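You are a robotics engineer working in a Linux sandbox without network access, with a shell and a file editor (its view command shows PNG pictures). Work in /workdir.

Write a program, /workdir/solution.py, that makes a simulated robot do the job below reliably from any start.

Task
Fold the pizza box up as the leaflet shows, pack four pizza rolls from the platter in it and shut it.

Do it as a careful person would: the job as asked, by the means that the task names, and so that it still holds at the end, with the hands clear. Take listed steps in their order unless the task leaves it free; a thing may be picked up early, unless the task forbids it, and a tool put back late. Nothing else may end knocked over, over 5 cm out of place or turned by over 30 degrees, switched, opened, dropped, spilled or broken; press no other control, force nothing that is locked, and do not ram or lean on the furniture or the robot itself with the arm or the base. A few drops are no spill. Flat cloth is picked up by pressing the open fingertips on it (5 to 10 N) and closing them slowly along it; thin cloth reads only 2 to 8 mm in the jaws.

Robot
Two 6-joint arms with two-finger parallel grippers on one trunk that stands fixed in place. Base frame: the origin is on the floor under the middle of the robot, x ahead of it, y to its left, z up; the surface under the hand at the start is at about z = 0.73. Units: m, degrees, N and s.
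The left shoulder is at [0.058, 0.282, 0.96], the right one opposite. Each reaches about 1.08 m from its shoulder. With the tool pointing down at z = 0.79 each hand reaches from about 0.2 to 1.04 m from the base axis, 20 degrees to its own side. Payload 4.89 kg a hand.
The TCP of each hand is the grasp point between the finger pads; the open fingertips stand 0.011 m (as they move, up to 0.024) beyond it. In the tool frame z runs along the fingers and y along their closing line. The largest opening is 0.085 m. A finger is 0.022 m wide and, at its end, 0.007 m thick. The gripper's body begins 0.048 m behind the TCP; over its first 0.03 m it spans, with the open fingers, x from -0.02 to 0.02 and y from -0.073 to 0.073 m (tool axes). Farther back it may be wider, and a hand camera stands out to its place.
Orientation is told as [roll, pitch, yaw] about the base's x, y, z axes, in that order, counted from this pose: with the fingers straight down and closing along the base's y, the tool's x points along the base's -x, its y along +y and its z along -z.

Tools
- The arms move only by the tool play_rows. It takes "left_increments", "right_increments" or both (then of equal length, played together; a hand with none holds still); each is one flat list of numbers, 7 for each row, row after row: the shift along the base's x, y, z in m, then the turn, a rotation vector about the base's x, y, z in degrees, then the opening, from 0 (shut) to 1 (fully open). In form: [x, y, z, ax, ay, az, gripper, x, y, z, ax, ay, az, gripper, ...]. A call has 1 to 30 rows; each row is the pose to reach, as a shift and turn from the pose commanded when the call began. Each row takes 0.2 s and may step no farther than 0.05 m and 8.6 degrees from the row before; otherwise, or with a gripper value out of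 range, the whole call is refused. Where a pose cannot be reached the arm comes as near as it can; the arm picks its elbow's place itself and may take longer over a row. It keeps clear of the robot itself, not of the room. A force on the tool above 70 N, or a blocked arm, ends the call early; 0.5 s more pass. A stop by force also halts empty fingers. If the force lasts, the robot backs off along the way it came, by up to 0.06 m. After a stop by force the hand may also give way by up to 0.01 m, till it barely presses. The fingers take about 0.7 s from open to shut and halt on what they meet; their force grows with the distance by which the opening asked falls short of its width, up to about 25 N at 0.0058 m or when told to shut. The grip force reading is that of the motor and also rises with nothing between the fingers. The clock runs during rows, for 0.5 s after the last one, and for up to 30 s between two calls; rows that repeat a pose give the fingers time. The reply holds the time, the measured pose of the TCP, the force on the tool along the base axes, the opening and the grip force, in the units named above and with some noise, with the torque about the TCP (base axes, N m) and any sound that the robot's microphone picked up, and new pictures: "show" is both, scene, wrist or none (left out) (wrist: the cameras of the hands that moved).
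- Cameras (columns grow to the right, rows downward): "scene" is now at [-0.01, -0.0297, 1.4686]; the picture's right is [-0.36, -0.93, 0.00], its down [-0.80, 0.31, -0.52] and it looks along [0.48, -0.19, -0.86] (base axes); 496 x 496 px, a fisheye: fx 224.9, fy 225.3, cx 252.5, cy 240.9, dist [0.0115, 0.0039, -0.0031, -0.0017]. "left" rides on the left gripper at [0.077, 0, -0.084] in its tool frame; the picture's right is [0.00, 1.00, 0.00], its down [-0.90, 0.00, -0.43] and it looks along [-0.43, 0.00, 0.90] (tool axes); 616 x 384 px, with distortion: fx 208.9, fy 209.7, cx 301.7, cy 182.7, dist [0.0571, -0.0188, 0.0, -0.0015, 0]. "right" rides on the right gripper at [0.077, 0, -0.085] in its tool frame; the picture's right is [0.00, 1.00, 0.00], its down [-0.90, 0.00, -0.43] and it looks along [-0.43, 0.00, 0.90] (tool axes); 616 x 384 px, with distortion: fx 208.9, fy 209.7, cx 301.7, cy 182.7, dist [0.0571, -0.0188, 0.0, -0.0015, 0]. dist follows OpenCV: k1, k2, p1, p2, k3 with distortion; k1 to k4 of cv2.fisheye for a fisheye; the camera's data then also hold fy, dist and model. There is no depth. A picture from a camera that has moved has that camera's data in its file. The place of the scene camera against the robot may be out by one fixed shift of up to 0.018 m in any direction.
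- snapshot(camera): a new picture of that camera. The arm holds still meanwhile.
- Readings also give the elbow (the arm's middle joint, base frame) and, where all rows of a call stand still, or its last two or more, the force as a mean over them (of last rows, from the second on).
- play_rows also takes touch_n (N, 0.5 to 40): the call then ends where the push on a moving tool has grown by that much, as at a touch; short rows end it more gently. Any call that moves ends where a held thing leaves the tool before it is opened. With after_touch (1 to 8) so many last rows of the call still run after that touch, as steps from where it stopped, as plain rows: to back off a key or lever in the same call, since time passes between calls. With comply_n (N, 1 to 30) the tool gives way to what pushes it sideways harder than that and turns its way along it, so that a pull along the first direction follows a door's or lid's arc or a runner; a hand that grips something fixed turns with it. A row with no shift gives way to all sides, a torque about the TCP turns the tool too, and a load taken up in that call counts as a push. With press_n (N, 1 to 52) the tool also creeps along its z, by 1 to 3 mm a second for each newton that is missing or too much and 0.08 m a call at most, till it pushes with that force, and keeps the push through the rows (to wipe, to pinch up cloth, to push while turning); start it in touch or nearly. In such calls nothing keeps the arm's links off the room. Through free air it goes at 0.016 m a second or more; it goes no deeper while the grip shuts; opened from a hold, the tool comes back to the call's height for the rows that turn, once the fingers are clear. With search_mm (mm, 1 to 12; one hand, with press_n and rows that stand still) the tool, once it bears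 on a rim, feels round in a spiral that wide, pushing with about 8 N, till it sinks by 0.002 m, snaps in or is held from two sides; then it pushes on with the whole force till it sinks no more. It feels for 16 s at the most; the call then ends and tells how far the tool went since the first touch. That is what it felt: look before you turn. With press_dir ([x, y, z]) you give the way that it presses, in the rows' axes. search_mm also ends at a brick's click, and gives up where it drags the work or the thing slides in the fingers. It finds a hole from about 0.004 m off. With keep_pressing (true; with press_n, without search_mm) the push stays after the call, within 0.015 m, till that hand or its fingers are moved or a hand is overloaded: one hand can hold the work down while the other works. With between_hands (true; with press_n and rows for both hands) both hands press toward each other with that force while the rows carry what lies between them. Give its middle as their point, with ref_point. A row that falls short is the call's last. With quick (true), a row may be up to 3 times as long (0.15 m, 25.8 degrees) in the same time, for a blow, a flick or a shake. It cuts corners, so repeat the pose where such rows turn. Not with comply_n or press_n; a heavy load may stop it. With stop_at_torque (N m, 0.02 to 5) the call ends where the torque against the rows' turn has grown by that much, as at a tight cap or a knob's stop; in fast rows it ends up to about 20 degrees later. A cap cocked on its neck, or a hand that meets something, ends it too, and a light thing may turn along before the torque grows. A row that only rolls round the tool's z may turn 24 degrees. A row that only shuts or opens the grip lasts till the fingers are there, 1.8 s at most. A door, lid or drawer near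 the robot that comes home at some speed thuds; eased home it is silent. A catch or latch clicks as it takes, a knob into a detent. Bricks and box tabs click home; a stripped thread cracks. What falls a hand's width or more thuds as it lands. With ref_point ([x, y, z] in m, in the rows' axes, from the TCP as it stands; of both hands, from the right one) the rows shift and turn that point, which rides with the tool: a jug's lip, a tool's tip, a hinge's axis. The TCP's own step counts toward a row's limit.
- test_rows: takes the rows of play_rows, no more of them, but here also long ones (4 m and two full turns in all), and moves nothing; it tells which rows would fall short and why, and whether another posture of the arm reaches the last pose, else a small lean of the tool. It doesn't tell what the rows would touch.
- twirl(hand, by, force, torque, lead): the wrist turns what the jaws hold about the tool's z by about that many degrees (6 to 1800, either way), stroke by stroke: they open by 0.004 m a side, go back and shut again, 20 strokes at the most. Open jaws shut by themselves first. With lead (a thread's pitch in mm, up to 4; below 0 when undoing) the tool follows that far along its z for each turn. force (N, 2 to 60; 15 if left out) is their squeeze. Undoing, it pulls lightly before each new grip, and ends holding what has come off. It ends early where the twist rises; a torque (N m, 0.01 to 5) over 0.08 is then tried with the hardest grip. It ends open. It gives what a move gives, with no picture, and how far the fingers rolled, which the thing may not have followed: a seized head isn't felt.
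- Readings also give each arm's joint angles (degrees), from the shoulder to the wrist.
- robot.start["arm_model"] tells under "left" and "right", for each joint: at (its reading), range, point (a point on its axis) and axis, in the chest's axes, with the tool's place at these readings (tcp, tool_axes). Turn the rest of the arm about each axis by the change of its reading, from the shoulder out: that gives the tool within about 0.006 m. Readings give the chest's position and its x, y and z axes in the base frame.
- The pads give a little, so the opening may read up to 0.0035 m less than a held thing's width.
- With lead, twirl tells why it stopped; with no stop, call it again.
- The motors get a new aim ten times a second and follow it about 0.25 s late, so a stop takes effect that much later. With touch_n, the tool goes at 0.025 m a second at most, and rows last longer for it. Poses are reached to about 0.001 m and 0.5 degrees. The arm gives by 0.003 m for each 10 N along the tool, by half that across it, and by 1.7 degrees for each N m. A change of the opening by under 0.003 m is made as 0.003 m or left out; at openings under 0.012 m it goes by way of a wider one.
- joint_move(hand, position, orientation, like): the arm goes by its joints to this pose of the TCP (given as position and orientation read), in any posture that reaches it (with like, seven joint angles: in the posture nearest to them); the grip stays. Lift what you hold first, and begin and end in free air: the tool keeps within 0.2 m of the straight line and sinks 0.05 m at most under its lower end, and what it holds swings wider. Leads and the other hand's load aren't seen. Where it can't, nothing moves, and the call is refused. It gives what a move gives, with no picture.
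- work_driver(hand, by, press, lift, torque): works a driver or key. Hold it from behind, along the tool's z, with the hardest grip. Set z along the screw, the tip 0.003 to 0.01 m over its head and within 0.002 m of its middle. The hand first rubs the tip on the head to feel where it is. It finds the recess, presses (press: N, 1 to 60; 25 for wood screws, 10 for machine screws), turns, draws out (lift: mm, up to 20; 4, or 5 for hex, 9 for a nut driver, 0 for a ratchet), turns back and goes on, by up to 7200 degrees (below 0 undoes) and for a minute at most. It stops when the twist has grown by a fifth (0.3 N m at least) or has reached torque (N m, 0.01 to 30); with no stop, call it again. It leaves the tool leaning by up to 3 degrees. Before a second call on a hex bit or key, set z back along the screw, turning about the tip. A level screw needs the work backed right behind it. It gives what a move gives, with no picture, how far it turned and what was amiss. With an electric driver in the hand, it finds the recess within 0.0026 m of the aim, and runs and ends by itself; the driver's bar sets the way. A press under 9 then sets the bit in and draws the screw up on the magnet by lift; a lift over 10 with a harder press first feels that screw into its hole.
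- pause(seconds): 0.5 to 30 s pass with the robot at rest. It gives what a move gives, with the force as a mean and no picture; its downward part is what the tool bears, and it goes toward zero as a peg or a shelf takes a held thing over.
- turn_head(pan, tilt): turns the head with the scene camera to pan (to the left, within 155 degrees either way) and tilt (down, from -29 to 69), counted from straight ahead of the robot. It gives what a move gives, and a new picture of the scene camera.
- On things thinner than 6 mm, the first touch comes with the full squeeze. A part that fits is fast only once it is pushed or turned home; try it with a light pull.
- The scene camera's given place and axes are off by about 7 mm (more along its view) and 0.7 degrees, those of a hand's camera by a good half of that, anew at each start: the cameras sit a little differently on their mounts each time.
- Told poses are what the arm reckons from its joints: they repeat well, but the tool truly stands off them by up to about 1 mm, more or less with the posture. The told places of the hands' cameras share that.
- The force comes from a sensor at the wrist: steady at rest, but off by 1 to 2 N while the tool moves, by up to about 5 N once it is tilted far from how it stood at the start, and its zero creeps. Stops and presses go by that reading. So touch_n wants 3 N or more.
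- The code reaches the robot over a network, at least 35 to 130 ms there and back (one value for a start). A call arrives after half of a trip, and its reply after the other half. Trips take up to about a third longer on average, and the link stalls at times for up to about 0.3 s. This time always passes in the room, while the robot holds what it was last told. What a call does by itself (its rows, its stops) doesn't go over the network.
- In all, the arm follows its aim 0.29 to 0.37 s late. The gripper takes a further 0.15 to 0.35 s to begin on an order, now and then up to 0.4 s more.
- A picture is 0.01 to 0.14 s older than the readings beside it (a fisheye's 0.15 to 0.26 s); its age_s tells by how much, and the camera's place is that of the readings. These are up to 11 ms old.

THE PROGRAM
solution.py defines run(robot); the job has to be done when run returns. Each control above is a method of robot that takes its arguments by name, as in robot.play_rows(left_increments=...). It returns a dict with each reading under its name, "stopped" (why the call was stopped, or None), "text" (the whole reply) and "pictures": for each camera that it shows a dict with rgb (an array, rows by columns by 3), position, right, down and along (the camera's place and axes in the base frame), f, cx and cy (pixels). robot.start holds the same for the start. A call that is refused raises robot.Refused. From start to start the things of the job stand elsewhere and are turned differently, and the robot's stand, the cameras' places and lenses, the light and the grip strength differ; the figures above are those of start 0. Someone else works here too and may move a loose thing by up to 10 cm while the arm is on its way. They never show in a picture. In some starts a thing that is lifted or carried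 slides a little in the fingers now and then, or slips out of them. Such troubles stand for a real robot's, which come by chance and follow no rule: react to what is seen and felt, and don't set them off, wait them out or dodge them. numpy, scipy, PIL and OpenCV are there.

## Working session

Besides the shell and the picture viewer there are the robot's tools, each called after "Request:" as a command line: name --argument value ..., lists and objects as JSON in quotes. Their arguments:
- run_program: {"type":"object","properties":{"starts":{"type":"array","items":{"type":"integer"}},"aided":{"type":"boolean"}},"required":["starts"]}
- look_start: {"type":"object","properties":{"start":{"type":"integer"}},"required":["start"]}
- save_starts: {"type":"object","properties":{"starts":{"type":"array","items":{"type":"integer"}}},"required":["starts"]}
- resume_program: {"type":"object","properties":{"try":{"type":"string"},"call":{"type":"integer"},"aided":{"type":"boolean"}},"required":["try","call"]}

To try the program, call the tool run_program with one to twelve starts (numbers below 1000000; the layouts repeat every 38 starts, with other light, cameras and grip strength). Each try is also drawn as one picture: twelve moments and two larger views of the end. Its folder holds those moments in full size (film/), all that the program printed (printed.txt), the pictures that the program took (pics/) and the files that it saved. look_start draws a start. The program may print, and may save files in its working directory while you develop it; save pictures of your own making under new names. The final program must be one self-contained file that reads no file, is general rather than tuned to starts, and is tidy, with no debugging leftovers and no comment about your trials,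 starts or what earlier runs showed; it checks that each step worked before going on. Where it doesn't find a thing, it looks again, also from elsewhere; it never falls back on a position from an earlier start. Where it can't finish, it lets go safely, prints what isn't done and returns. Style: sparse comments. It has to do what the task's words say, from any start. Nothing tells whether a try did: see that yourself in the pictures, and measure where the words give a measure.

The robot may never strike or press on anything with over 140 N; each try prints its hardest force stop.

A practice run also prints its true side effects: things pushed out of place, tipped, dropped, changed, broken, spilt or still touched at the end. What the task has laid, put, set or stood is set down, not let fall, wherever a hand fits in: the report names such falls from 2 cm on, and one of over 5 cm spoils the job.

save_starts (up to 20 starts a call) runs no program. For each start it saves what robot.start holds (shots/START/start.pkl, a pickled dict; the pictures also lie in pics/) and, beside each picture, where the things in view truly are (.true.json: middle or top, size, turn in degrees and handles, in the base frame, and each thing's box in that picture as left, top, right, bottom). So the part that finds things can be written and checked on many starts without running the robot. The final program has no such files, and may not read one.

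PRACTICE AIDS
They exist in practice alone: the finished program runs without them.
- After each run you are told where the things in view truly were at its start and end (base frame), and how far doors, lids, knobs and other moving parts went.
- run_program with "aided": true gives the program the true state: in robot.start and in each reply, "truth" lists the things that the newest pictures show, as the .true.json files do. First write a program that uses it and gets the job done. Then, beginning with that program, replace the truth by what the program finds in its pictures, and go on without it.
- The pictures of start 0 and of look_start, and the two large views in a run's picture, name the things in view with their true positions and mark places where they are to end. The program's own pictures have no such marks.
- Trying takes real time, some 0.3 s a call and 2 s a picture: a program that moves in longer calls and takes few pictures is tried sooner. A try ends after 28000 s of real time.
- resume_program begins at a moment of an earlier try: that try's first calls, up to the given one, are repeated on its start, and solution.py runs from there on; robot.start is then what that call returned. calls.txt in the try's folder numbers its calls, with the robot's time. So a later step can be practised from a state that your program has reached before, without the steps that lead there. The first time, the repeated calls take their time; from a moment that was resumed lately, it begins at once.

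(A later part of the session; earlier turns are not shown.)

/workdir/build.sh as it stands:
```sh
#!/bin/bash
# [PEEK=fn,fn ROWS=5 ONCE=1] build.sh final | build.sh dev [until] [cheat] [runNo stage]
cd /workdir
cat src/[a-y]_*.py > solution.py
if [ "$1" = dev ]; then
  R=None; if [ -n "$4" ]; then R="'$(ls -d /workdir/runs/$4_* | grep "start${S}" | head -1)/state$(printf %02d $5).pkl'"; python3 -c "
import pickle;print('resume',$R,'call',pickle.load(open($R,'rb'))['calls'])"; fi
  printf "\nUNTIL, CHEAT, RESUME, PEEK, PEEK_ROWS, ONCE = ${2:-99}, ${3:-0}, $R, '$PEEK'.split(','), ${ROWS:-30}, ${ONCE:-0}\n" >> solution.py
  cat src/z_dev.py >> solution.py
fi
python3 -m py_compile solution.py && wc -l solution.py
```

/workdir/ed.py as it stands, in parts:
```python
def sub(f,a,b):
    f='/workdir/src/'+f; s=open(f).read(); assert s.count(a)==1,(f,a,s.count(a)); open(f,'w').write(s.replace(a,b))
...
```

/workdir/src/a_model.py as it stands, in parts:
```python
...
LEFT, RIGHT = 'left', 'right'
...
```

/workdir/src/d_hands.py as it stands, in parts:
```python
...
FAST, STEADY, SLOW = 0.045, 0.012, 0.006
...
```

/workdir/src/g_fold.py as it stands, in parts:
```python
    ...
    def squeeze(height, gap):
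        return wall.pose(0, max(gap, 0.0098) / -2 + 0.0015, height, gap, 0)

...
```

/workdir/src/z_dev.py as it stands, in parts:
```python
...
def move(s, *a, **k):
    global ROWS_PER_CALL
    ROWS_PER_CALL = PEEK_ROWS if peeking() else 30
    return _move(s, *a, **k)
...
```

```bash
cd /workdir && cat src/e_bench.py src/f_setup.py
```

```text
# ---------------------------------------------------------------- working on the box

HOVER, ABOVE_LEAFLET = 0.12, 0.31
FINGER_HALF = 0.011
END = {LEFT: -1, RIGHT: 1}
OTHER = {LEFT: RIGHT, RIGHT: LEFT}


def fingertip(box, point, axes, gap, pad=0 * X, edge=0 * X):
    """The pose that puts the fingertips at a box-frame point; pad picks a finger and edge a corner, by direction."""
    spot = [FINGER_HALF * np.sign(axes[:, 0] @ edge), gap / 2 * np.sign(axes[:, 1] @ pad), finger_length(gap)]
    return Pose(place(box.pose, point - axes @ spot), turn(Z, box.pose[2]) @ axes, gap)


class Crease:
    """Poses of a hand whose jaws close across a crease that lies on the table."""

    def __init__(self, box, camera, outward, point):
        self.box, self.camera, self.outward, self.origin = box, camera, outward, np.array([*point, 0.0])

    def pose(self, lean, out, up, gap=0.05, pad=1):
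        axes = tool(self.camera, self.outward[:2], lean)
        return fingertip(self.box, self.origin + out * self.outward + up * Z, axes, gap, pad * self.outward)

    def behind(self, angle, radius, lean):
        """The tip of the outer pad against the outer face of a panel that stands at this angle."""
        half = CARD / 2
        return self.pose(lean, radius * cos(angle) + half * sin(angle), half + radius * sin(angle) - half * cos(angle))


class Bench:
    """The hands, the cameras and what is known of the box."""

    def __init__(self, robot):
        self.robot, self.hands = robot, Hands(robot)
        self.arms = {hand: Arm(robot.start, hand) for hand in HANDS}
        self.cameras = {name: Camera(name) for name in ('scene', *HANDS)}
        self.box = self.ground = self.holder = None

    def view(self, name):
        return View(self.cameras[name], self.robot.snapshot(camera=name)['pictures'][name])

    def look(self, *names, hands=HANDS):
        """Find the box afresh and measure the fold angles of the named panels."""
        views = [self.view(hand) for hand in hands]
        box = track(views, self.box, names)
        if box is None:
            raise Setback('the box is not seen clearly')
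        moved = np.abs(place(box.pose, BORNE) - place(self.box.pose, BORNE)).max()
        self.box = box
        return moved

    def angle(self, name):
        return self.box.angles[name]

    def expect(self, angles):
        self.box = self.box.changed(angles)

    def lookout(self, hand, y=None, height=HOVER):
        """A pose over the hand's own end of the box, from which its camera sees along the box."""
        y = END[hand] * 0.11 if y is None else y
        return fingertip(self.box, (0, y, height), tool(CAMERA_SIDE[hand], (0, END[hand]), 10), 0.05)

    def clearance(self):
        """A height at which the fingertips pass over all of the box."""
        return max(HOVER, 0.03 + max(self.box.point(name, PANELS[name].corners)[:, 2].max() for name in PANELS))

    def travel(self, goals):
        self.hands.travel(goals, self.clearance())

    def hold(self, hand, y, force=36, worker_y=None, worker=True):
        """Press the box on the table with one hand, which keeps pressing while the other works."""
        if self.holder == (hand, y):
            return
        self.let_go()

        def pose(height):
            return fingertip(self.box, (0, y, height), tool(CAMERA_SIDE[hand], (0, END[hand]), 20), 0.04)

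        worker_y = y - END[hand] * 0.17 if worker_y is None else worker_y
        for _ in range(3):
            aside = {OTHER[hand]: self.lookout(OTHER[hand], worker_y, self.clearance())} if worker else {}
            self.travel({hand: pose(0.09), **aside})
            if self.look() < 0.01:
                break
        self.hands.move({hand: [pose(0.06), pose(0.0115)]}, STEADY)
        self.holder = hand, y
        self.hands.move({hand: [pose(0.0115)]}, rest=2, press_n=force, press_dir=[0, 0, -1], keep_pressing=True)
        if self.hands.force(hand)[2] < 0.7 * force or self.look() > 0.012:
            raise Setback('the box is not held down')

    def let_go(self):
        if self.holder:
            hand, self.holder = self.holder[0], None
            self.hands.sync(hand)
            self.hands.move({hand: [self.hands.aim[hand].shifted(0.04 * Z)]}, STEADY, rest=1)
            self.hands.sync(hand)

    def prise(self, hand, crease, length, top=50, follow=0.5, ease=0.0):
        """Lift a flat panel: press a pad against its cut edge, swing it up and let it spring back."""
        hands, beside = self.hands, length + 0.007
        outward = turn(Z, self.box.pose[2]) @ crease.outward
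        self.travel({hand: crease.pose(4, beside, 0.065)})
        hands.move({hand: [crease.pose(4, beside, 0.007)]}, STEADY, rest=1)
        idle = hands.force(hand)
        probe = crease.pose(4, beside, -0.0025)
        hands.move({hand: [probe]}, SLOW, rest=1)
        floor = 0.0
        if hands.force(hand)[2] - idle[2] > 2:
            floor = hands.measured(hand).position[2] - probe.position[2] - 0.0021
        if floor > 0.0025:
            raise Setback('a finger landed on the card instead of beside it')
        radius = length - 0.006
        hands.move({hand: [crease.pose(4, beside, floor), crease.pose(4, radius, floor)]}, 0.003, rest=1)
        push = (hands.force(hand) - idle) @ outward
        if push < 3:
            raise Setback('the finger missed the edge of the card')
        radius -= np.clip((12.5 - push) / 1700, -0.002, 0.004)
        angles = np.arange(0, top + 1, 5)
        swing = [crease.pose(4 + follow * a, r * cos(a), floor + (r + 0.002) * sin(a))
                 for a, r in zip(angles, radius + np.interp(angles, [10, 30], [0, ease]))]
        hands.move({hand: swing[:1] * 2 + swing}, STEADY, rest=1)
        lifted = (hands.force(hand) - idle) @ outward > 3
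        hands.move({hand: [crease.pose(4 + follow * top, length + 0.008, 0.75 * length * sin(top) + 0.006)]}, STEADY)
        if not lifted:
            raise Setback('the card slipped off the finger')

    def bend(self, hand, crease, length, start, end, dwell, least_lean=5):
        """Get the outer finger under a raised panel, carry it round and keep it there while the crease sets."""
        angles = np.linspace(max(20, start - 15), end, 14)
        leans = np.clip(90 - angles, least_lean, 33)
        out, up = length * cos(start) + 0.007, np.clip(length * sin(start) - 0.012, 0.0055, 0.028)
        if self.hands.aim[hand].tip()[2] > TABLE + 0.09:
            self.travel({hand: crease.pose(leans[0], out, 0.07)})
        path = [crease.pose(leans[0], out, up)] + [crease.behind(a, length - 0.014, k) for a, k in zip(angles, leans)]
        self.hands.move({hand: path}, STEADY, rest=1)
        self.hands.wait(dwell)

    def fold(self, hand, name, crease, length, end, dwell):
        """Fold a panel well past its place, so that it stays up when it springs back."""
        start = self.angle(name)
        if start < 10:
            self.prise(hand, crease, length)
            start = 13
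        self.expect({name: 0.52 * end})
        self.bend(hand, crease, length, start, end, dwell)
        out = length * cos(0.42 * end) + 0.006
        back = [crease.behind(a, length - 0.014, 5) for a in np.linspace(end, 0.5 * end, 5)]
        self.hands.move({hand: back + [crease.pose(5, out, 0.036), crease.pose(5, out, HOVER)]}, 0.03, rest=1)
        self.look(name)

    def recover(self):
        """Take both hands off the box and find out how it stands now."""
        self.let_go()
        for hand in HANDS:
            self.hands.sync(hand)
            if self.hands.aim[hand].gap < 0.04:
                self.hands.grip(hand, 0.05)
        height = max(0.17, self.clearance())
        self.hands.travel({hand: self.lookout(hand, END[hand] * 0.14, height) for hand in HANDS}, height)


# ---------------------------------------------------------------- finding and placing the blank

def find_blank(bench):
    """Search the table for the flat blank, with the hands and the head moved if it is not seen at first."""
    hands, pictures = bench.hands, bench.robot.start['pictures']
    for ahead, aside, pan in ((0.5, 0.2, 0), (0.65, 0.15, -25), (0.55, 0.35, 25), (None, None, None)):
        views = {name: View(bench.cameras[name], picture) for name, picture in pictures.items()}
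        close = [views[hand] for hand in HANDS]
        box = fit(close, search(views.values(), Box((0.64, 0.02, 0)), 0.44, 176))
        found, seen = agreement(close, box, tolerance=3)
        if found > max(50, 0.55 * seen):
            bench.box = box
            for name, picture in pictures.items():
                bench.cameras[name].balance(picture, box)
            return
        if ahead:
            goals = {hand: Pose((ahead, -END[hand] * aside, TABLE + 0.36), tool(180), OPEN) for hand in HANDS}
            hands.travel(goals, ABOVE_LEAFLET)
            bench.robot.turn_head(pan=pan, tilt=55)
            pictures = {name: bench.view(name).picture for name in bench.cameras}
    raise Setback('the blank is not found')


def survey(bench):
    """Map the table, the platter and the leaflet from high above the blank."""
    goals = {}
    for hand, y in ((LEFT, -0.2), (RIGHT, 0.2)):
        pose = fingertip(bench.box, (0.03, y, ABOVE_LEAFLET), tool(0), OPEN)
        offset = (pose.position - bench.arms[hand].base) * [1, 1, 0]
        distance = np.linalg.norm(offset)
        goals[hand] = pose.shifted(offset * (np.clip(distance, 0.42, 0.8) / distance - 1))
    bench.hands.travel(goals, ABOVE_LEAFLET)
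    views = [bench.view(name) for name in bench.cameras]
    box = track(views[1:], bench.box, tolerance=3)
    if box is None:
        find_blank(bench)
        raise Setback('the blank was lost from sight')
    bench.box = box
    bench.ground = Ground(views, box)


def drag_poses(bench, hand, way):
    """Fingertip poses that keep to one spot of the blank all the way, with the least lean that reach allows."""
    arm, y = bench.arms[hand], -0.03 if hand == LEFT else 0.22
    options = []
    for lean, x, camera in itertools.product((0, 15, 30), (0, -0.04, 0.04), (0, CAMERA_SIDE[hand])):
        for sign in (1, -1) if lean else (1,):
            axes = tool(camera, (sign * cos(camera), sign * sin(camera)), lean)
            poses = [fingertip(Box(pose), (x, y, FINGER_HALF * sin(lean) - 0.001), axes, 0.06) for pose in way]
            margin = min(arm.margin(p.position + h * Z, p.axes) for p in poses for h in (0, HOVER))
            options.append((min(margin, 0.02) - 1e-4 * lean - 0.01 * abs(x), poses))
    return max(options, key=lambda option: option[0])[1]


def slide_to_workplace(bench):
    """Slide the blank to where both hands reach all round it, clear of the platter and the leaflet."""
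    hands = bench.hands
    for _ in range(4):
        goal, gain = choose_workplace(bench.box, bench.ground, bench.arms)
        if gain < 0.01 ** 2:
            return
        way = np.linspace(bench.box.pose, goal, 10)
        paths = {hand: drag_poses(bench, hand, way) for hand in HANDS}
        hands.travel({hand: path[0].shifted(0.09 * Z) for hand, path in paths.items()}, HOVER)
        if bench.look() > 0.015:
            continue
        hands.move({hand: [path[0].shifted(0.02 * Z)] for hand, path in paths.items()}, 0.03)
        hands.move({hand: path[:1] for hand, path in paths.items()}, SLOW, rest=1)
        bench.box = Box(goal)
        hands.move(paths, STEADY, rest=1)
        hands.move({hand: [path[-1].shifted(HOVER * Z)] for hand, path in paths.items()}, 0.03, rest=1)
        bench.look()


def calibrate(bench):
    """Learn how the hand cameras sit on their mounts from several views of the flat blank."""
    views, box = [], bench.box
    for camera, height, left_y, right_y in ((0, 0.16, -0.08, 0.2), (0, 0.05, -0.1, 0.25),
                                            (90, 0.13, -0.1, 0.22), (90, 0.05, -0.04, 0.12)):
        bench.hands.travel({hand: fingertip(box, (0, y, height), tool(END[hand] * camera), OPEN)
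                            for hand, y in ((LEFT, left_y), (RIGHT, right_y))}, 0.05)
        views += [bench.view(hand) for hand in HANDS]
    mounts = [bench.cameras[hand].mount for hand in HANDS]
    box = fit(views, box, reaches=(14, 10, 6, 4, 2.5, 2, 2), mounts=mounts)
    if any(found < 0.6 * seen for found, seen in (agreement([view], box) for view in views)):
        for mount in mounts:
            mount[:] = 0
        raise Setback('the views of the blank do not agree')
    bench.box = box


def set_up(bench):
    if bench.box is None:
        find_blank(bench)
    survey(bench)
    slide_to_workplace(bench)
    calibrate(bench)
```

```bash
cd /workdir && cat src/g_fold.py src/y_run.py src/z_dev.py; cat mv.sh ed.py dev.py sheet.py
```

```text
# ---------------------------------------------------------------- folding

def raise_side(bench, sx):
    name = 'side', sx
    bench.hold(LEFT, -0.035)
    bench.fold(RIGHT, name, Crease(bench.box, 90, sx * X, (sx * HALF_X, 0.045)), WALL, 160, 7)
    if bench.angle(name) < 72:
        raise Setback('a side does not stay up')


def fold_ear(bench, sx, sy):
    """Sweep the ear round with the inner finger, then squeeze it against its side."""
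    hand, name = LEFT if sy < 0 else RIGHT, ('ear', sx, sy)
    bench.hold(OTHER[hand], -sy * 0.035)
    hands, box, axes = bench.hands, bench.box, tool(CAMERA_SIDE[hand], (0, sy), 5)

    def pose(inward, along, gap=0.07, height=0.022):
        return fingertip(box, (sx * (HALF_X - inward), sy * (EAR_Y - along), height), axes, gap, -sx * X, -sy * Y)

    radius, squeezed = 0.04, 152
    sweep_in = [pose(radius * sin(a) - 0.004 - FINGER_HALF * cos(a), -radius * cos(a) - 0.0015 * sin(a))
                for a in range(0, 91, 15)] + [pose(radius * sin(a), -radius * cos(a) - 0.0015) for a in (105, 120, 130)]
    inward = 0.036 * np.tan(np.radians(180 - squeezed)) + 0.0015 / cos(180 - squeezed)
    bench.travel({hand: pose(-0.03, -0.03, height=0.075)})
    hands.move({hand: [pose(-0.03, -0.03)] + sweep_in}, STEADY)
    bench.expect({name: 87})
    hands.move({hand: [pose(inward + 0.004, 0.033, 0.05), pose(inward, 0.036, inward + 0.0025)]}, STEADY, rest=4)
    hands.wait(4)
    hands.move({hand: [pose(inward, -0.012, inward + 0.0025)]}, STEADY)
    hands.move({hand: [pose(inward, -0.012, 0.05, 0.07), pose(inward, -0.012, 0.05, HOVER)]}, rest=1)
    bench.look(('side', sx), name)
    if bench.angle(name) < 72:
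        raise Setback('an ear does not stay in')


def raise_front(bench):
    """Bend the inner wall up, take it by its faces and draw the front wall upright with it."""
    bench.hold(RIGHT, 0.035)
    hands, length = bench.hands, 0.055
    upper = Crease(bench.box, 0, -Y, (0, -0.1445))
    start = bench.angle('top') + bench.angle('inner') + bench.angle('front')
    if start < 10:
        # a light push makes the lower of the two creases give, which the tabs need to reach their slots
        bench.prise(LEFT, upper, length, top=60, follow=0.25, ease=0.0025)
        start = 15
    bench.expect({'top': 83, 'inner': 6})
    bench.bend(LEFT, upper, length, start, 160, 2, least_lean=15)
    back = [upper.behind(a, 0.04, max(0, 15 * (a - 90) / 70)) for a in np.linspace(160, 70, 8)]
    hands.move({LEFT: back + [upper.pose(0, 0, 0.035, 0.03, 0), upper.pose(0, 0, 0.035, 0, 0)]}, STEADY, rest=5)
    if hands.measured(LEFT).gap < 0.0015:
        raise Setback('the inner wall is not between the fingers')
    lower = Crease(bench.box, 0, -Y, (0, -HALF_Y))

    def carry(angle, gap=0.0):
        lean = -min(15, angle / 3)
        return lower.pose(lean, 0.053 * cos(angle) + 0.0335 * sin(lean),
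                          0.0015 + 0.053 * sin(angle) + 0.0335 * cos(lean), gap, 0)

    bench.expect({'front': 48, 'top': 42, 'inner': 6})
    hands.move({LEFT: [carry(a) for a in range(5, 91, 5)]}, STEADY, rest=1)
    hands.wait(2)
    hands.move({LEFT: [carry(a) for a in (82, 74, 67, 60)] + [carry(60, OPEN)] * 4}, STEADY, rest=1)
    hands.move({LEFT: [carry(60, OPEN).shifted(0.06 * Z)]}, 0.03, rest=1)
    bench.look('front', 'top')
    if bench.angle('front') < 25:
        raise Setback('the front wall does not stay up')


def roll_over(bench):
    """Roll the inner wall down over the ears and squeeze it until its tabs click into the slots."""
    bench.hold(RIGHT, 0.035)
    hands, wall = bench.hands, Crease(bench.box, 0, -Y, (0, -HALF_Y))

    def arc(angle, back=0.0):
        """The outer fingertip behind the front wall and the inner one on the inner wall."""
        low = np.interp(angle, [40, 90, 120, 150], [0.04, 0.033, 0.027, 0.02])
        across, rise = 0.0045 + 0.038 * sin(angle), 0.053 + 0.038 * cos(angle) - low
        return wall.pose(np.degrees(np.arctan2(rise, across)), 0.0025 + back, low, np.hypot(across, rise))

    def squeeze(height, gap):
        return wall.pose(0, max(gap, 0.0098) / -2 + 0.0015, height, gap, 0)

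    hands.travel({LEFT: arc(40, 0.085).shifted(0.04 * Z)}, 0.14)
    hands.move({LEFT: [arc(40, 0.085)] + [arc(a) for a in range(40, 151, 5)]}, STEADY, rest=2)
    hands.move({LEFT: [squeeze(0.018, 0.018)] * 3 + [squeeze(0.016, 0.012)] * 3 + [squeeze(0.014, 0)]}, STEADY, rest=5)
    thickness = hands.measured(LEFT).gap
    hands.grip(LEFT, 0.05)
    hands.move({LEFT: [wall.pose(0, 0, HOVER, 0.05, 0)]}, 0.03, rest=1)
    bench.expect({'front': 90, 'top': 80, 'inner': 99, **dict.fromkeys(SIDES, 89), ('ear', -1, -1): 90, ('ear', 1, -1): 90})
    bench.look('front')
    if thickness > 0.0115 or bench.angle('front') < 80:
        raise Setback('the tabs are not in their slots')
    bench.expect({'front': 90})


LID_REACH = WALL + LID_LENGTH


def raise_back(bench):
    """Take the lid by its flap, stand the back wall up, and lay the lid down again for its own creases."""
    bench.hold(LEFT, -0.03, worker_y=0.28)
    hands, box = bench.hands, bench.box
    crease = Crease(box, 0, Y, (0, LID_END))
    start = bench.angle('flap')
    if start < 10:
        bench.prise(RIGHT, crease, FLAP)
        start = 13
    bench.expect({'flap': 50})
    bench.bend(RIGHT, crease, FLAP, start, 100, 0.5)

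    def carry(angle, gap=0.0):
        lean = angle / 5
        hinge = np.array([0, HALF_Y + LID_REACH * cos(angle), CARD / 2 + LID_REACH * sin(angle)])
        return fingertip(box, hinge + 0.022 * np.array([0, -sin(lean), cos(lean)]), tool(0, (0, -1), lean), gap)

    hands.move({RIGHT: [carry(0, 0.025), carry(0)]}, STEADY, rest=5)
    if hands.measured(RIGHT).gap < 0.0015:
        raise Setback('the flap is not between the fingers')
    hands.move({RIGHT: [carry(a) for a in range(4, 97, 4)]}, 0.02, rest=2)
    hands.move({RIGHT: [carry(a) for a in range(92, -1, -4)]}, 0.02, rest=2)
    bench.hold(LEFT, 0.18, worker=False)
    hands.move({RIGHT: [carry(0, 0.07)] * 4 + [carry(0, 0.07).shifted(0.1 * Z)]}, 0.03, rest=1)
    bench.look('flap')


def crease_flap(bench):
    bench.hold(LEFT, 0.18)
    bench.fold(RIGHT, 'flap', Crease(bench.box, 0, Y, (0, LID_END)), FLAP, 182, 8)
    if bench.angle('flap') < 80:
        raise Setback('the flap does not stay up')


def crease_wing(bench, sx):
    name = 'wing', sx
    bench.hold(LEFT, 0.18)
    bench.fold(RIGHT, name, Crease(bench.box, 90, sx * X, (sx * LID_X, 0.245)), WING, 120, 4)
    if bench.angle(name) < 40:
        raise Setback('a wing does not stay up')


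def raise_lid(bench):
    """Push the lid up and over the base, so that its crease gives and it stays up."""
    bench.hold(LEFT, -0.04, worker_y=0.28)
    bench.look('back')
    hands, wall = bench.hands, Crease(bench.box, 0, Y, (0, HALF_Y))
    start = bench.angle('back') + bench.angle('lid') * LID_LENGTH / LID_REACH

    def under(angle, radius=LID_REACH):
        return wall.pose(35, radius * cos(angle) - 0.015 * sin(35), CARD / 2 + radius * sin(angle) - 0.015 * cos(35), OPEN)

    def rising(angles, radius):
        return [wall.pose(35, radius * cos(a), radius * sin(a), OPEN) for a in angles]

    def closing(angles):
        return [wall.pose(35, -0.152 * cos(a), WALL + 0.0017 + 0.152 * sin(a), OPEN) for a in angles]

    bench.travel({RIGHT: under(start, 0.24).shifted(0.07 * Z)})
    hands.move({RIGHT: [under(start, 0.24)] + [under(a) for a in np.arange(start, 61, 4)]}, STEADY)
    bench.expect({'back': 41, 'lid': 18})
    hands.move({RIGHT: rising(range(60, 91, 5), 0.205) + closing(range(85, 49, -5))}, 0.02, rest=1)
    hands.wait(3)
    hands.move({RIGHT: closing(range(55, 91, 5)) + rising(range(85, 44, -5), 0.215)}, 0.03, rest=1)
    hands.move({RIGHT: [wall.pose(35, 0.2, 0.25, OPEN)]}, 0.03, rest=1)
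    bench.look('back', 'lid')
    if bench.angle('back') + bench.angle('lid') < 35:
        raise Setback('the lid does not stay up')
    bench.let_go()


# ---------------------------------------------------------------- the job

ATTEMPTS = 3
STEPS = [
    ('place the blank', set_up),
    ('raise the left side', raise_side, -1),
    ('raise the right side', raise_side, 1),
    ('fold in the left back ear', fold_ear, -1, 1),
    ('fold in the right back ear', fold_ear, 1, 1),
    ('fold in the left front ear', fold_ear, -1, -1),
    ('fold in the right front ear', fold_ear, 1, -1),
    ('raise the front wall', raise_front),
    ('roll the front wall over', roll_over),
    ('raise the back wall', raise_back),
    ('fold the flap', crease_flap),
    ('fold the left wing', crease_wing, -1),
    ('fold the right wing', crease_wing, 1),
    ('raise the lid', raise_lid),
]


def perform(bench, title, step, *arguments):
    for _ in range(ATTEMPTS):
        try:
            step(bench, *arguments)
            return True
        except Setback as setback:
            print(f'{title}: {setback}')
            bench.recover()
    return False


def run(robot):
    bench = Bench(robot)
    for index, step in enumerate(STEPS):
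        if not perform(bench, *step):
            print('Not done:', ', '.join(title for title, *_ in STEPS[index:]))
            return


# ---------------------------------------------------------------- DEV HARNESS
import pickle, time, os, traceback
np.set_printoptions(precision=4, suppress=True, linewidth=200)
TN = {'back wall': 'back', 'left back ear': ('ear', -1, 1), 'right back ear': ('ear', 1, 1), 'left front ear': ('ear', -1, -1),
      'right front ear': ('ear', 1, -1), 'lid': 'lid', 'left lid wing': ('wing', -1), 'right lid wing': ('wing', 1),
      'left side': ('side', -1), 'right side': ('side', 1), 'lid flap': 'flap', 'inner wall': 'inner', 'wall top': 'top', 'front wall': 'front'}
SHORT = dict(zip(TN.values(), 'BW LBE RBE LFE RFE LID LW RW LS RS FL IW WT FW'.split()))


class Spy:
    def __init__(s, robot, calls):
        s.r, s.start, s.Refused, s.calls, s.T, s.pics, s.rolls, s.t = robot, robot.start, robot.Refused, calls, {}, [], [], 0
        s.log = open('moves.txt', 'w'); s.bench = None; s.seen = {}; s.note(robot.start)

    def note(s, r):
        s.t = r.get('t', s.t)
        if r.get('pictures'):
            s.pics += list(r['pictures'].items())
            for x in r.get('truth') or []:
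                if x['name'] == 'pizza roll':
                    s.rolls = [q for q in s.rolls if np.hypot(*np.subtract(q['centre'][:2], x['centre'][:2])) > .03] + [x]
                else:
                    s.T[x['name']] = dict(x, t=s.t)

    def __getattr__(s, name):
        def call(**k):
            peek = name == 'play_rows' and peeking()
            if peek: k['show'] = 'wrist'
            r = getattr(s.r, name)(**k); s.calls += 1; s.note(r)
            if name != 'snapshot' and s.bench and s.bench.box:
                B = turn(Z, s.bench.box.pose[2]); o = place(s.bench.box.pose, [0, 0, 0]); f = lambda v: '(' + ' '.join('%.1f' % x for x in v) + ')'
                who = [fr.name for fr in traceback.extract_stack() if fr.name not in ('call', 'move', 'perform', 'run', '<module>', '_run_code', '_run_module_code', 'run_path', '_run_module_as_main')][-2:]
                a = '#%d t%.0f %s' % (s.calls, r['t'], '.'.join(who))
                for h in HANDS:
                    R = Rotation.from_euler('xyz', r[h + '_orientation'], degrees=True).as_matrix() @ tool(180)
                    tip = Pose(r[h + '_position'], R, min(OPEN, r[h + '_finger_gap'])).tip()
                    a += ' %s%s F%s g%.1f' % (h[0].upper(), f(B.T @ (tip - o) * 1000), f(B.T @ r[h + '_wrist_force']), r[h + '_finger_gap'] * 1000)
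                ex = [l[:110] for l in r['text'].split('\n') if 'heard' in l or 'short by' in l]
                if r.get('stopped'): ex.append(r['stopped'][:90])
                if peek and s.truebox():
                    tb = s.truebox(); e = B.T @ [*(tb.pose - s.bench.box.pose)[:2], 0] * 1000
                    a += ' box(%.0f %.0f %.0f)' % (e[0], e[1], wrap(tb.pose[2] - s.bench.box.pose[2])) + ''.join(' %s=%.0f' % (SHORT[n], tb.angles[n]) for n in SHORT if abs(tb.angles[n] - s.seen.get(n, 0)) > 1)
                    s.seen.update({n: v for n, v in tb.angles.items() if abs(v - s.seen.get(n, 0)) > 1})
                print(a, *ex, file=s.log, flush=True)
                ex = [x for x in ex if 'held thing' not in x]
                if ex: print('   #%d' % s.calls, '.'.join(who), *ex)
            return r
        return call

    def truebox(s):
        if 'pizza box' not in s.T: return None
        T = s.T; b = T['pizza box']; yaw = b['yaw']
        K = {'back wall': (0, .0915), 'front wall': (0, -.0915), 'left side': (-.0865, 0), 'right side': (.0865, 0), 'lid': (0, .1425), 'lid flap': (0, .3155)}
        A = [(0, 0)]; Bq = [b['centre'][:2]]
        for k, v in K.items():
            x = T.get('pizza box ' + k)
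            if x and abs(x['pivot'][2] - .7315) < .002 and abs(x['t'] - b['t']) < 1.5: A.append(v); Bq.append(x['pivot'][:2])
        A = np.array(A, float); Bq = np.array(Bq)
        if len(A) > 2:
            a = (A - A.mean(0)) @ [1, 1j]; c = (Bq - Bq.mean(0)) @ [1, 1j]
            yaw += np.clip(wrap(np.degrees(np.angle((c * a.conj()).sum())) - yaw), -.5, .5)
        o = (Bq - A @ turn(Z, yaw)[:2, :2].T).mean(0)
        return Box((*o, yaw)).changed({v: T['pizza box ' + k]['now'] for k, v in TN.items() if 'pizza box ' + k in T})


def peeking():
    names = [fr.name for fr in traceback.extract_stack()]
    return any(n in PEEK for n in names) and not any(n in names for n in ('travel', 'hold', 'let_go'))


_move = Hands.move
def move(s, *a, **k):
    global ROWS_PER_CALL
    ROWS_PER_CALL = PEEK_ROWS if peeking() else 30
    return _move(s, *a, **k)
Hands.move = move


_track = track
def track(views, box, names=(), **k):
    spy = SPY[0]; t0 = time.time(); got = _track(views, box, names, **k); true = spy.truebox()
    who = [fr.name for fr in traceback.extract_stack() if fr.name not in ('track', 'look', 'perform', 'run', '<module>')][-1]
    pickle.dump(dict(pics=[(v.name, v.picture, spy.bench.cameras[v.name].mount.copy(), spy.bench.cameras[v.name].tint) for v in views], prior=vars(box),
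                     names=names, true=true and vars(true), who=who, k=k), open('look%03d.pkl' % spy.calls, 'wb'))
    a = '  #%d t%.0f %s' % (spy.calls, spy.t, who); bad = got is None
    if got: a += ' %d/%d' % agreement(views, got, tolerance=1.5)
    else: a += ' LOST'
    if got and true:
        e = turn(Z, true.pose[2]).T @ [*(got.pose - true.pose)[:2], 0] * 1000
        a += ' err %.1f %.1f %.1f' % (e[0], e[1], wrap(got.pose[2] - true.pose[2])); bad = np.abs(e).max() > 4
        bad |= any(abs(got.angles[n] - true.angles[n]) > 8 for n in names)
    if got and not true: a += ' %s' % got.pose + ''.join(' %s=%.0f' % (SHORT[n], got.angles[n]) for n in names)
    if true:
        if spy.T['pizza box'].get('tilt'): a += ' tilt%s' % spy.T['pizza box']['tilt']
        ref = got or box
        a += ''.join(' %s=%.0f/%.0f' % (SHORT[n], ref.angles[n], true.angles[n]) for n in SHORT if n in names or abs(ref.angles[n] - true.angles[n]) > 3)
    print(a + (' BAD' if bad else ''), '%.1fs' % (time.time() - t0))
    if bad and true and CHEAT and who != 'survey':
        true.pose[2] = box.pose[2] + wrap(true.pose[2] - box.pose[2]); return true
    return got


SPY = [None]
def run(robot):
    state = pickle.load(open(RESUME, 'rb')) if RESUME else None
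    spy = SPY[0] = Spy(robot, state['calls'] if state else 0)
    if state:
        bench = Bench.__new__(Bench); bench.robot = spy; bench.hands = Hands(spy)
        mk = lambda C, d: (lambda o: (o.__dict__.update(d), o)[1])(C.__new__(C))
        bench.__dict__.update(state['plain'])
        bench.arms = {h: mk(Arm, d) for h, d in state['arms'].items()}; bench.cameras = {h: mk(Camera, d) for h, d in state['cameras'].items()}
        bench.box = mk(Box, state['box']); bench.ground = mk(Ground, state['ground']); bench.hands.aim = {h: mk(Pose, d) for h, d in state['aim'].items()}
        spy.T = state['T']
    else:
        bench = Bench(spy)
    spy.bench = bench
    global ATTEMPTS
    if ONCE: ATTEMPTS = 1
    for index, step in enumerate(STEPS):
        if state and index < state['index']: continue
        if index:
            pickle.dump(dict(index=index, calls=spy.calls, arms={h: vars(a) for h, a in bench.arms.items()}, cameras={h: vars(a) for h, a in bench.cameras.items()},
                             box=vars(bench.box), ground=vars(bench.ground), aim={h: vars(a) for h, a in bench.hands.aim.items()}, T=spy.T,
                             plain={k: v for k, v in vars(bench).items() if k not in ('robot', 'hands', 'arms', 'cameras', 'box', 'ground')}), open('state%02d.pkl' % index, 'wb'))
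        if index >= UNTIL: return
        print('[%d] #%d t%.0f %s' % (index, spy.calls, spy.t, step[0]), bench.box.pose.round(3) if bench.box else '')
        if not perform(bench, *step):
            print('Not done:', step[0]); return
    print('ALL DONE #%d t%.0f' % (spy.calls, spy.t))
#!/bin/bash
# mv.sh [L|R|B] [from] [to] [run]: moves of the last run
d=$(ls -d /workdir/runs/${4}* | tail -1)
awk -v a=${2:-0} -v b=${3:-9999} '{n=substr($1,2)+0} n>=a&&n<=b' $d/moves.txt | sed -E 's/ stopped in row ([0-9]+).*held thing.*/ HT\1/; s/^(#[0-9]+ t[0-9]+) [a-z_]+\./\1 /' | { if [ "$1" = L ]; then sed -E 's/ R\([^)]*\) F\([^)]*\) g[0-9.]+//'; elif [ "$1" = R ]; then sed -E 's/ L\([^)]*\) F\([^)]*\) g[0-9.]+//'; else cat; fi; }
def sub(f,a,b):
    f='/workdir/src/'+f; s=open(f).read(); assert s.count(a)==1,(f,a,s.count(a)); open(f,'w').write(s.replace(a,b))
def redef(f,name,text):
    import re
    f='/workdir/src/'+f; s=open(f).read()
    m=re.search(r'^( *)(def|class) %s\b'%name,s,re.M); ind=len(m[1]); lines=s[m.start():].split('\n'); k=1
    while k<len(lines) and (not lines[k].strip() or len(lines[k])-len(lines[k].lstrip())>ind): k+=1
    while not lines[k-1].strip(): k-=1
    open(f,'w').write(s[:m.start()]+'\n'.join([text.strip('\n')]+lines[k:]))
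# dev helpers: loads the src parts as one module
import glob, numpy as np, cv2, json, pickle
from PIL import Image
src=''.join(open(f).read() for f in sorted(glob.glob('/workdir/src/[a-y]_*.py')))
exec(compile(src,'src','exec'))
np.set_printoptions(precision=4,suppress=True,linewidth=200)
import cam
def overlay(view,box,scale=2,reach=3):
    im=cv2.resize(view.picture['rgb'],None,fx=scale,fy=scale,interpolation=cv2.INTER_CUBIC)
    o=Outline(view,box); m=o.match(reach)
    for p,d,s in zip(o.pixels,m,o.seen):
        c=(0,200,0) if abs(d)<1.2 else (255,0,0) if s else (80,80,255)
        cv2.circle(im,tuple(int(x) for x in ((p+.5)*scale-.5)*16),int(16*1.3),c,-1,cv2.LINE_AA,4)
    return im if view.name=='scene' else im[::-1,::-1]
def sheet(ims,cols,path='tmp/a.png'):
    w=max(m.shape[1] for m in ims); h=max(m.shape[0] for m in ims)
    W=np.zeros((h*((len(ims)+cols-1)//cols),w*cols,3),np.uint8)
    for i,m in enumerate(ims): W[h*(i//cols):,w*(i%cols):][:m.shape[0],:m.shape[1]]=m
    Image.fromarray(W).save(path)
def truepose(T):
    b=T['pizza box']; yaw=b['yaw']
    K={'back wall':(0,.0915),'front wall':(0,-.0915),'left side':(-.0865,0),'right side':(.0865,0),'lid':(0,.1425),'lid flap':(0,.3155)}
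    A=[(0,0)];Bq=[b['centre'][:2]]
    for k,v in K.items():
        if 'pizza box '+k in T and abs(T['pizza box '+k]['pivot'][2]-.7315)<.002: A.append(v); Bq.append(T['pizza box '+k]['pivot'][:2])
    A=np.array(A,float);Bq=np.array(Bq)
    if len(A)>2:
        a=(A-A.mean(0))@[1,1j]; c=(Bq-Bq.mean(0))@[1,1j]; y2=np.degrees(np.angle((c*a.conj()).sum()))
        yaw+=np.clip(wrap(y2-yaw),-.5,.5)
    o=(Bq-A@turn(Z,yaw)[:2,:2].T).mean(0)
    return np.array([o[0],o[1],yaw])
import sys,glob
from PIL import Image, ImageDraw
# sheet.py run pattern [cols] [scale] [from] [to] [crop]
run=sorted(glob.glob('runs/*'))[-1] if sys.argv[1]=='last' else glob.glob('runs/%s*'%sys.argv[1])[0]
f=sorted(sum([glob.glob(run+'/pics/*%s.png'%p) for p in sys.argv[2].split(',')],[]))
f=[x for x in f if '/000_' not in x]
cols=int(sys.argv[3]) if len(sys.argv)>3 else 3; sc=float(sys.argv[4]) if len(sys.argv)>4 else 1
if len(sys.argv)>6: f=f[int(sys.argv[5]):(None if sys.argv[6]=='e' else int(sys.argv[6]))]
ims=[]
for x in f:
    m=Image.open(x).convert('RGB')
    if 'scene' not in x: m=m.rotate(180)
    if len(sys.argv)>7: m=m.crop(tuple(map(int,sys.argv[7].split(','))))
    m=m.resize((int(m.width*sc),int(m.height*sc)),Image.LANCZOS); ImageDraw.Draw(m).text((3,3),x.split('/')[-1],fill=(255,255,0)); ims.append(m)
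w=max(m.width for m in ims); h=max(m.height for m in ims)
W=Image.new('RGB',(w*cols,h*((len(ims)+cols-1)//cols)))
for i,m in enumerate(ims): W.paste(m,(w*(i%cols),h*(i//cols)))
W.save('tmp/a.png'); print(run,len(ims),W.size)
```

```bash
cd /workdir && ./mv.sh L 111 200 039; ls runs/020*; grep -n "" runs/020_start25/solution.py | tail -45; cat runs/020_start25/printed.txt | tail -40
```

```text
#112 t227 travel L(0.4 -164.1 101.0) F(-0.7 -0.5 -0.3) g51.2
#113 t228 roll_over L(-0.5 -154.6 61.2) F(-0.5 -0.6 -0.6) g51.2 box(0 -1 -0) WT=46 FW=47
#114 t230 roll_over L(-0.3 -101.6 60.9) F(-0.7 -1.2 -0.4) g51.2 box(0 -1 -0) WT=64 FW=63
#115 t232 roll_over L(-0.7 -77.3 56.9) F(-0.9 -1.5 1.3) g51.2 box(0 -1 -0) RFE=91 IW=6 WT=59 FW=86
#116 t234 roll_over L(-0.7 -74.4 47.7) F(-1.7 -1.1 1.5) g48.8 box(0 -1 -0) LFE=93 RFE=93 LS=86 RS=86 IW=11 WT=76
#117 t236 roll_over L(-0.7 -73.8 37.5) F(0.1 -0.2 2.9) g43.6 box(0 -1 -0) LFE=92 RFE=91 LS=90 RS=90 WT=96 FW=88
#118 t238 roll_over L(-0.8 -77.5 29.9) F(1.3 -0.1 2.6) g34.0 box(0 -1 -0) LFE=90 RFE=90 IW=33 WT=98 HT5
#119 t242 roll_over L(-0.5 -82.4 20.8) F(-2.4 0.2 -1.2) g23.6 box(0 -1 0) IW=58 FW=89 HT5
#120 t243 roll_over L(-0.4 -82.3 20.8) F(-2.4 -0.8 1.3) g23.6 box(0 -1 0)
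#121 t245 roll_over L(-0.2 -84.4 21.0) F(-1.1 5.1 9.4) g19.6 box(0 -1 0) IW=71 WT=91
#122 t247 roll_over L(-0.2 -84.5 21.0) F(1.3 6.2 15.2) g19.6 box(0 -1 0) IW=72
#123 t248 roll_over L(-0.2 -84.6 20.9) F(1.5 6.2 15.3) g19.2 box(0 -1 0) WT=90
#124 t251 grip L(-0.0 -84.5 24.8) F(0.6 1.2 0.7) g50.8 box(0 -1 -0) IW=52 WT=86 FW=87
#125 t253 roll_over L(-0.3 -90.9 120.5) F(0.3 0.1 -0.1) g50.4 box(1 -1 -0) LFE=88 RFE=88 LS=87 RS=87 IW=41 WT=59 FW=51
#128 t255 let_go L(-1.0 -89.9 119.8) F(0.4 0.3 0.0) g50.4 HT4
#129 t256 let_go L(-1.0 -89.9 119.9) F(0.3 0.2 -0.2) g50.4
#130 t262 travel L(0.8 -139.6 171.1) F(-0.2 -0.0 -0.4) g50.4
calls.txt
film
film.png
pics
printed.txt
solution.py
111:    f=lambda lean,u,z:hinged(b,hinge,out,along,R,lean,u,z,g)
112:    r=Ln-push
113:    b.go(**{h:[f(4,Ln+0.007,0.11),f(4,Ln+0.007,0.008),f(4,Ln+0.007,0.004),f(4,Ln+0.007,0.0002),f(4,Ln+0.007,0.0002)]+[f(4,u,0.0002) for u in np.linspace(Ln+0.005,r,6)]},hold=1); b.rep('in')
114:    b.go(**{h:[f(4+t*k,r*C(t),0.0002+(r+0.002)*S(t)) for t in range(5,top+1,5)]},hold=2,show='wrist'); b.rep('lifted')
115:def side(b,h,out,al,R,T):
116:    lift(b,h,0.0865,out,al,R,0.051)
117:    f=lambda lean,u,z:hinged(b,0.0865,out,al,R,lean,u,z,0.05)
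118:    on=lambda t,lean,rho=0.036:f(lean,rho*C(t)+0.0015*S(t),0.0015+rho*S(t)-0.0015*C(t))
119:    b.go(**{h:[f(29,0.06,0.036),f(30,0.056,0.006)]+[on(t,max(5,min(35,90-t))) for t in np.linspace(20,T,14)]},v=0.015,hold=2,show='wrist'); b.rep('over')
120:    b.wait(4)
121:    b.go(**{h:[on(t,5) for t in np.linspace(T,80,5)]+[f(5,0.02,0.04),f(5,0.02,0.11)]},v=0.03,show='wrist'); b.rep('rest')
122:def ear(b,h,sx,sy,R,E):
123:    s=np.sign(R[0,1])*sx
124:    def f(u,v,z,g):
125:        # inner finger's pad at u inward of the side's hinge, its box-ward edge at v from the ear's hinge toward the middle
126:        return b.P([sx*(0.0865-u),sy*(0.088-v+0.011),z],R,g,y=-s*g/2)
127:    rho=0.04; z=0.022; g=0.07
128:    path=[f(-0.03,-0.03,0.11,g),f(-0.03,-0.03,z,g)]
129:    for e in range(0,91,15): path.append(f(rho*S(e)-0.004-0.011*C(e),-rho*C(e)-0.0015*S(e),z,g))
130:    for e in (105,120,130): path.append(f(rho*S(e),-rho*C(e)-0.0015,z,g))
131:    b.go(**{h:path},hold=1,show='wrist'); b.rep('ear130')
132:    v=0.036; u=v*np.tan(np.radians(180-E))+0.0015/C(180-E)
133:    b.go(**{h:[f(u+0.004,v-0.003,z,0.05),f(u,v,z,u+0.0025)]},hold=4,show='wrist'); b.rep('squeezed')
134:    b.wait(3)
135:    b.go(**{h:[f(u+0.003,v-0.003,z,0.06)]*3+[f(0.04,0.008,z,g),f(0.043,-0.012,z,g),f(0.043,-0.012,0.11,g)]},show='wrist'); b.rep('rest')
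136:def front_up(b,h,R):
137:    lift(b,h,0.0915,-90,0,R,0.108,top=40,push=0.005)
138:    f=lambda lean,u,z:hinged(b,0.0915,-90,0,R,lean,u,z,0.05)
139:    b.go(**{h:[f(24,0.12,0.06),f(24,0.12,0.02)]},v=0.02,hold=1,show='wrist'); b.rep('released')
140:def run(robot):
141:    b=Bot(robot); b.frame_truth('left')
142:    h=L; R=O(0)
143:    K=('FW','WT','IW','LFE','RFE','LS','RS')
144:    f=lambda lean,Y,z,g:hinged(b,0.0915,-90,0,R,lean,-Y,z,g,-1)
145:    def arc(psi,rho=0.042):
146:        Y=0.002+rho*S(psi); z=0.053+rho*C(psi); lam=np.interp(psi,[50,90,120,150],[40,25,10,0])
147:        return f(lam,Y,z,(Y+0.0025)/C(lam))
148:    b.go(left=[f(40,-0.05,0.15,0.046),f(40,-0.05,0.085,0.046)],v=0.03)
149:    b.go(left=[f(40,-0.01,0.09,0.046),arc(50)],v=0.012,hold=1,show='wrist'); b.rep('50',only=K)
150:    for p0,p1 in ((50,90),(90,120),(120,150)):
151:        b.go(left=[arc(p) for p in np.linspace(p0,p1,6)[1:]],v=0.012,hold=2,show='wrist'); b.rep(str(p1),only=K)
152:    for g in (0.018,0.012,0.0):
153:        b.go(left=hinged(b,0.0915,-90,0,R,0,-(max(g,0.0098)/2-0.002),0.016,g,0),hold=5,show='wrist'); b.rep('g%g'%g,only=K); print(b.last['left_finger_force'])
154:    b.go(left=b.grip(h,0.05),hold=5,show='wrist'); b.rep('open',only=K)
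155:    b.go(left=b.up(h,0.08),hold=1,show='wrist'); b.rep('up',only=K)
#1 look t161 L(679.5 -26.5 858.6) F(-0.8 -0.8 0.1) g85.2 R(598.5 -144.3 736.4) F(-3.3 -0.4 34.1) g53.2 box(618 -116 731 yaw145 tilt0) IW=4 LBE=88 RBE=87 WT=46 LS=78 RS=79 FW=48 RFE=86 LFE=86
#3 50 t166 L(0.4 -75.7 65.5) F(0.1 -2.6 3.2) g47.2 R(-0.3 34.3 6.4) F(2.7 2.5 34.0) g53.2 box(-0 0 1 yaw-0 tilt0) WT=57 IW=6 FW=88 RFE=99 LFE=101 LS=78 RS=79
#4 90 t169 L(-0.4 -74.0 51.6) F(4.2 -8.2 16.6) g56.0 R(-0.3 34.4 6.4) F(2.2 3.0 33.6) g53.2 box(-0 0 1 yaw-0 tilt0) WT=59 IW=20 FW=93 LFE=110 RFE=110 LS=82 RS=82
#5 120 t171 L(-0.7 -69.9 46.1) F(8.3 6.2 34.7) g46.0 R(-0.1 34.4 6.5) F(2.1 2.1 32.2) g52.8 box(-0 0 1 yaw-0 tilt0) WT=31 IW=71 FW=92 LFE=105 RFE=105 LS=84 RS=84
#6 150 t174 L(-0.3 -80.5 17.5) F(-1.5 -1.5 3.1) g24.4 R(-0.4 34.3 6.4) F(2.6 3.0 34.2) g53.2 box(-0 0 1 yaw-0 tilt0) IW=71 WT=86 FW=90 RFE=91 LFE=91 LS=89 RS=89
#7 g0.018 t176 L(0.1 -83.3 16.5) F(-0.1 3.0 1.9) g20.4 R(-0.4 34.3 6.4) F(2.7 2.8 34.2) g53.2 box(-0 0 1 yaw-0 tilt0) IW=77 WT=87 FW=89 RFE=90 LFE=90 LS=89 RS=89
8.8
#8 g0.012 t178 L(0.2 -85.0 16.5) F(-0.8 6.3 2.3) g16.8 R(-0.5 34.1 6.4) F(3.0 2.5 34.0) g53.2 box(-0 0 1 yaw-0 tilt0) IW=90 WT=78 FW=89 RFE=90 LFE=90 LS=88 RS=88
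16.5
#9 g0 t180 L(-0.1 -88.6 17.0) F(-0.9 -0.8 3.6) g9.2 R(-0.5 34.1 6.4) F(2.7 2.1 33.7) g53.2 box(-0 0 1 yaw-0 tilt0) IW=108 WT=73 FW=90 RFE=90 LFE=90 LS=88 RS=88
36.9
   heard: click, click
#10 open t183 L(0.2 -88.4 20.4) F(-0.1 0.4 0.1) g49.6 R(-0.5 34.0 6.4) F(2.7 2.0 34.0) g53.2 box(-0 0 1 yaw-0 tilt0) IW=99 WT=80 FW=90 RFE=90 LFE=90 LS=89 RS=89
#11 up t184 L(0.2 -88.2 99.1) F(-0.1 0.5 -0.3) g49.6 R(-0.5 34.0 6.4) F(2.6 1.7 34.0) g53.2 box(-0 0 1 yaw-0 tilt0) WT=80 IW=99 FW=90 LS=89 RS=89 RFE=90 LFE=90
```

```bash
cd /workdir && ls runs/039*/pics | tail -20; python3 sheet.py 039 left 3 0.8 -9 e
```

```text
148_left.json
148_left.png
149_left.json
149_left.png
151_left.json
151_left.png
152_left.json
152_left.png
153_left.json
153_left.png
154_left.json
154_left.png
155_left.json
155_left.png
156_left.json
156_left.png
157_left.json
157_left.png
158_right.json
158_right.png
runs/039_start25 9 (1476, 921)
```

View /workdir/tmp/a.png

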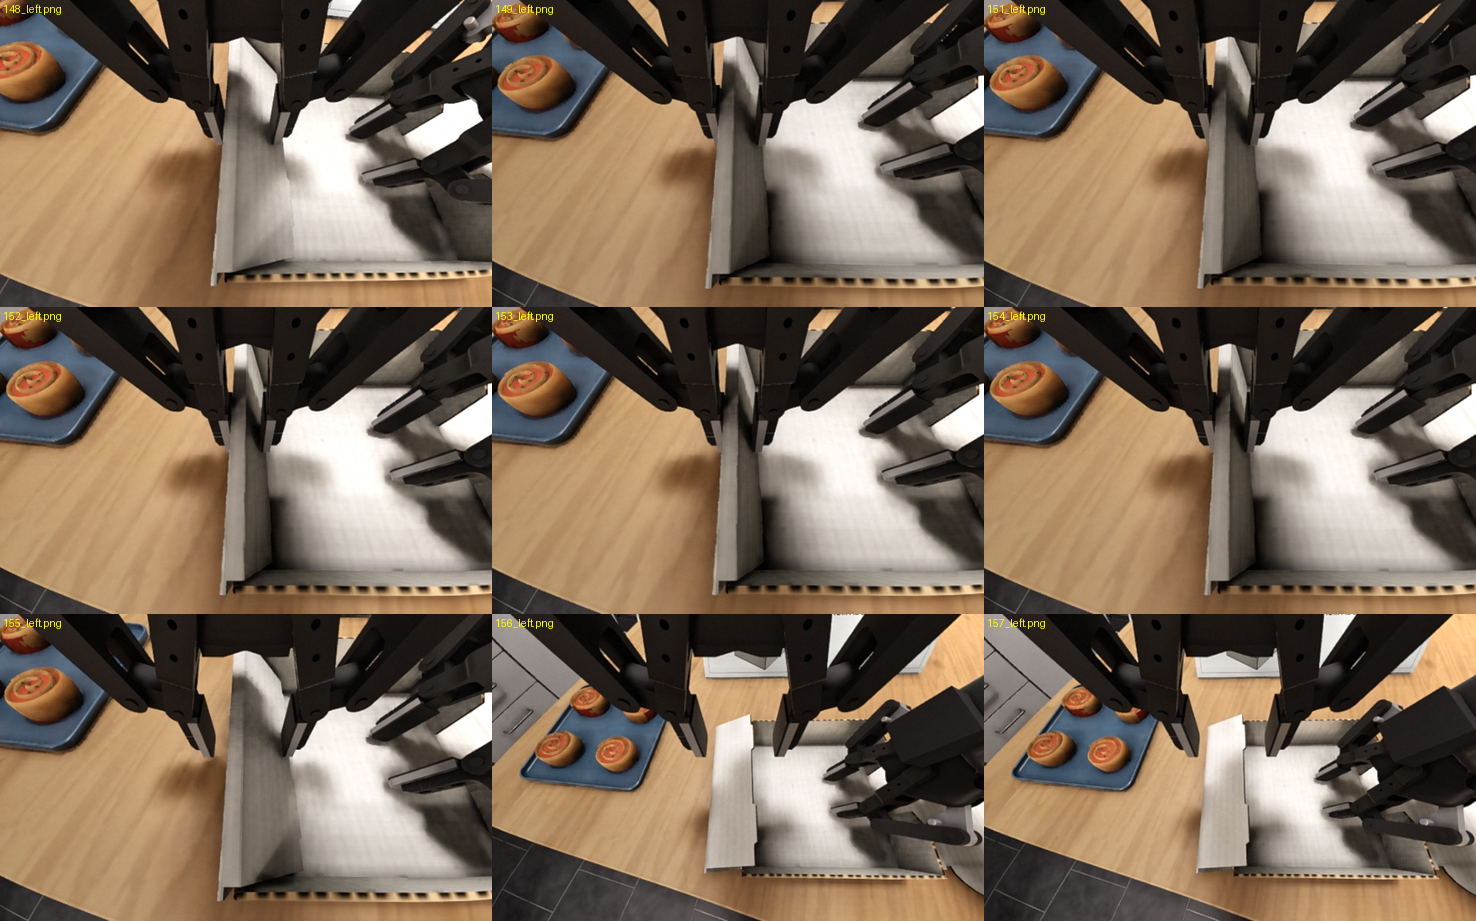

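```bash
cd /workdir
python3 - <<'E'
from ed import *
sub('g_fold.py',"""    hands.move({LEFT: [squeeze(0.018, 0.018)] * 3 + [squeeze(0.016, 0.012)] * 3 + [squeeze(0.014, 0)]}, STEADY, rest=5)
""","""    for height, gap in ((0.02, 0.018), (0.021, 0.012), (0.021, 0), (0.019, 0)):
        hands.move({LEFT: [squeeze(height, gap)]}, STEADY, rest=4)
""")
E
PEEK=roll_over,raise_back,raise_lid ROWS=10 ONCE=1 ./build.sh dev 14 1 039 8
```

```text
resume /workdir/runs/039_start25/state08.pkl call 111
1284 solution.py
```

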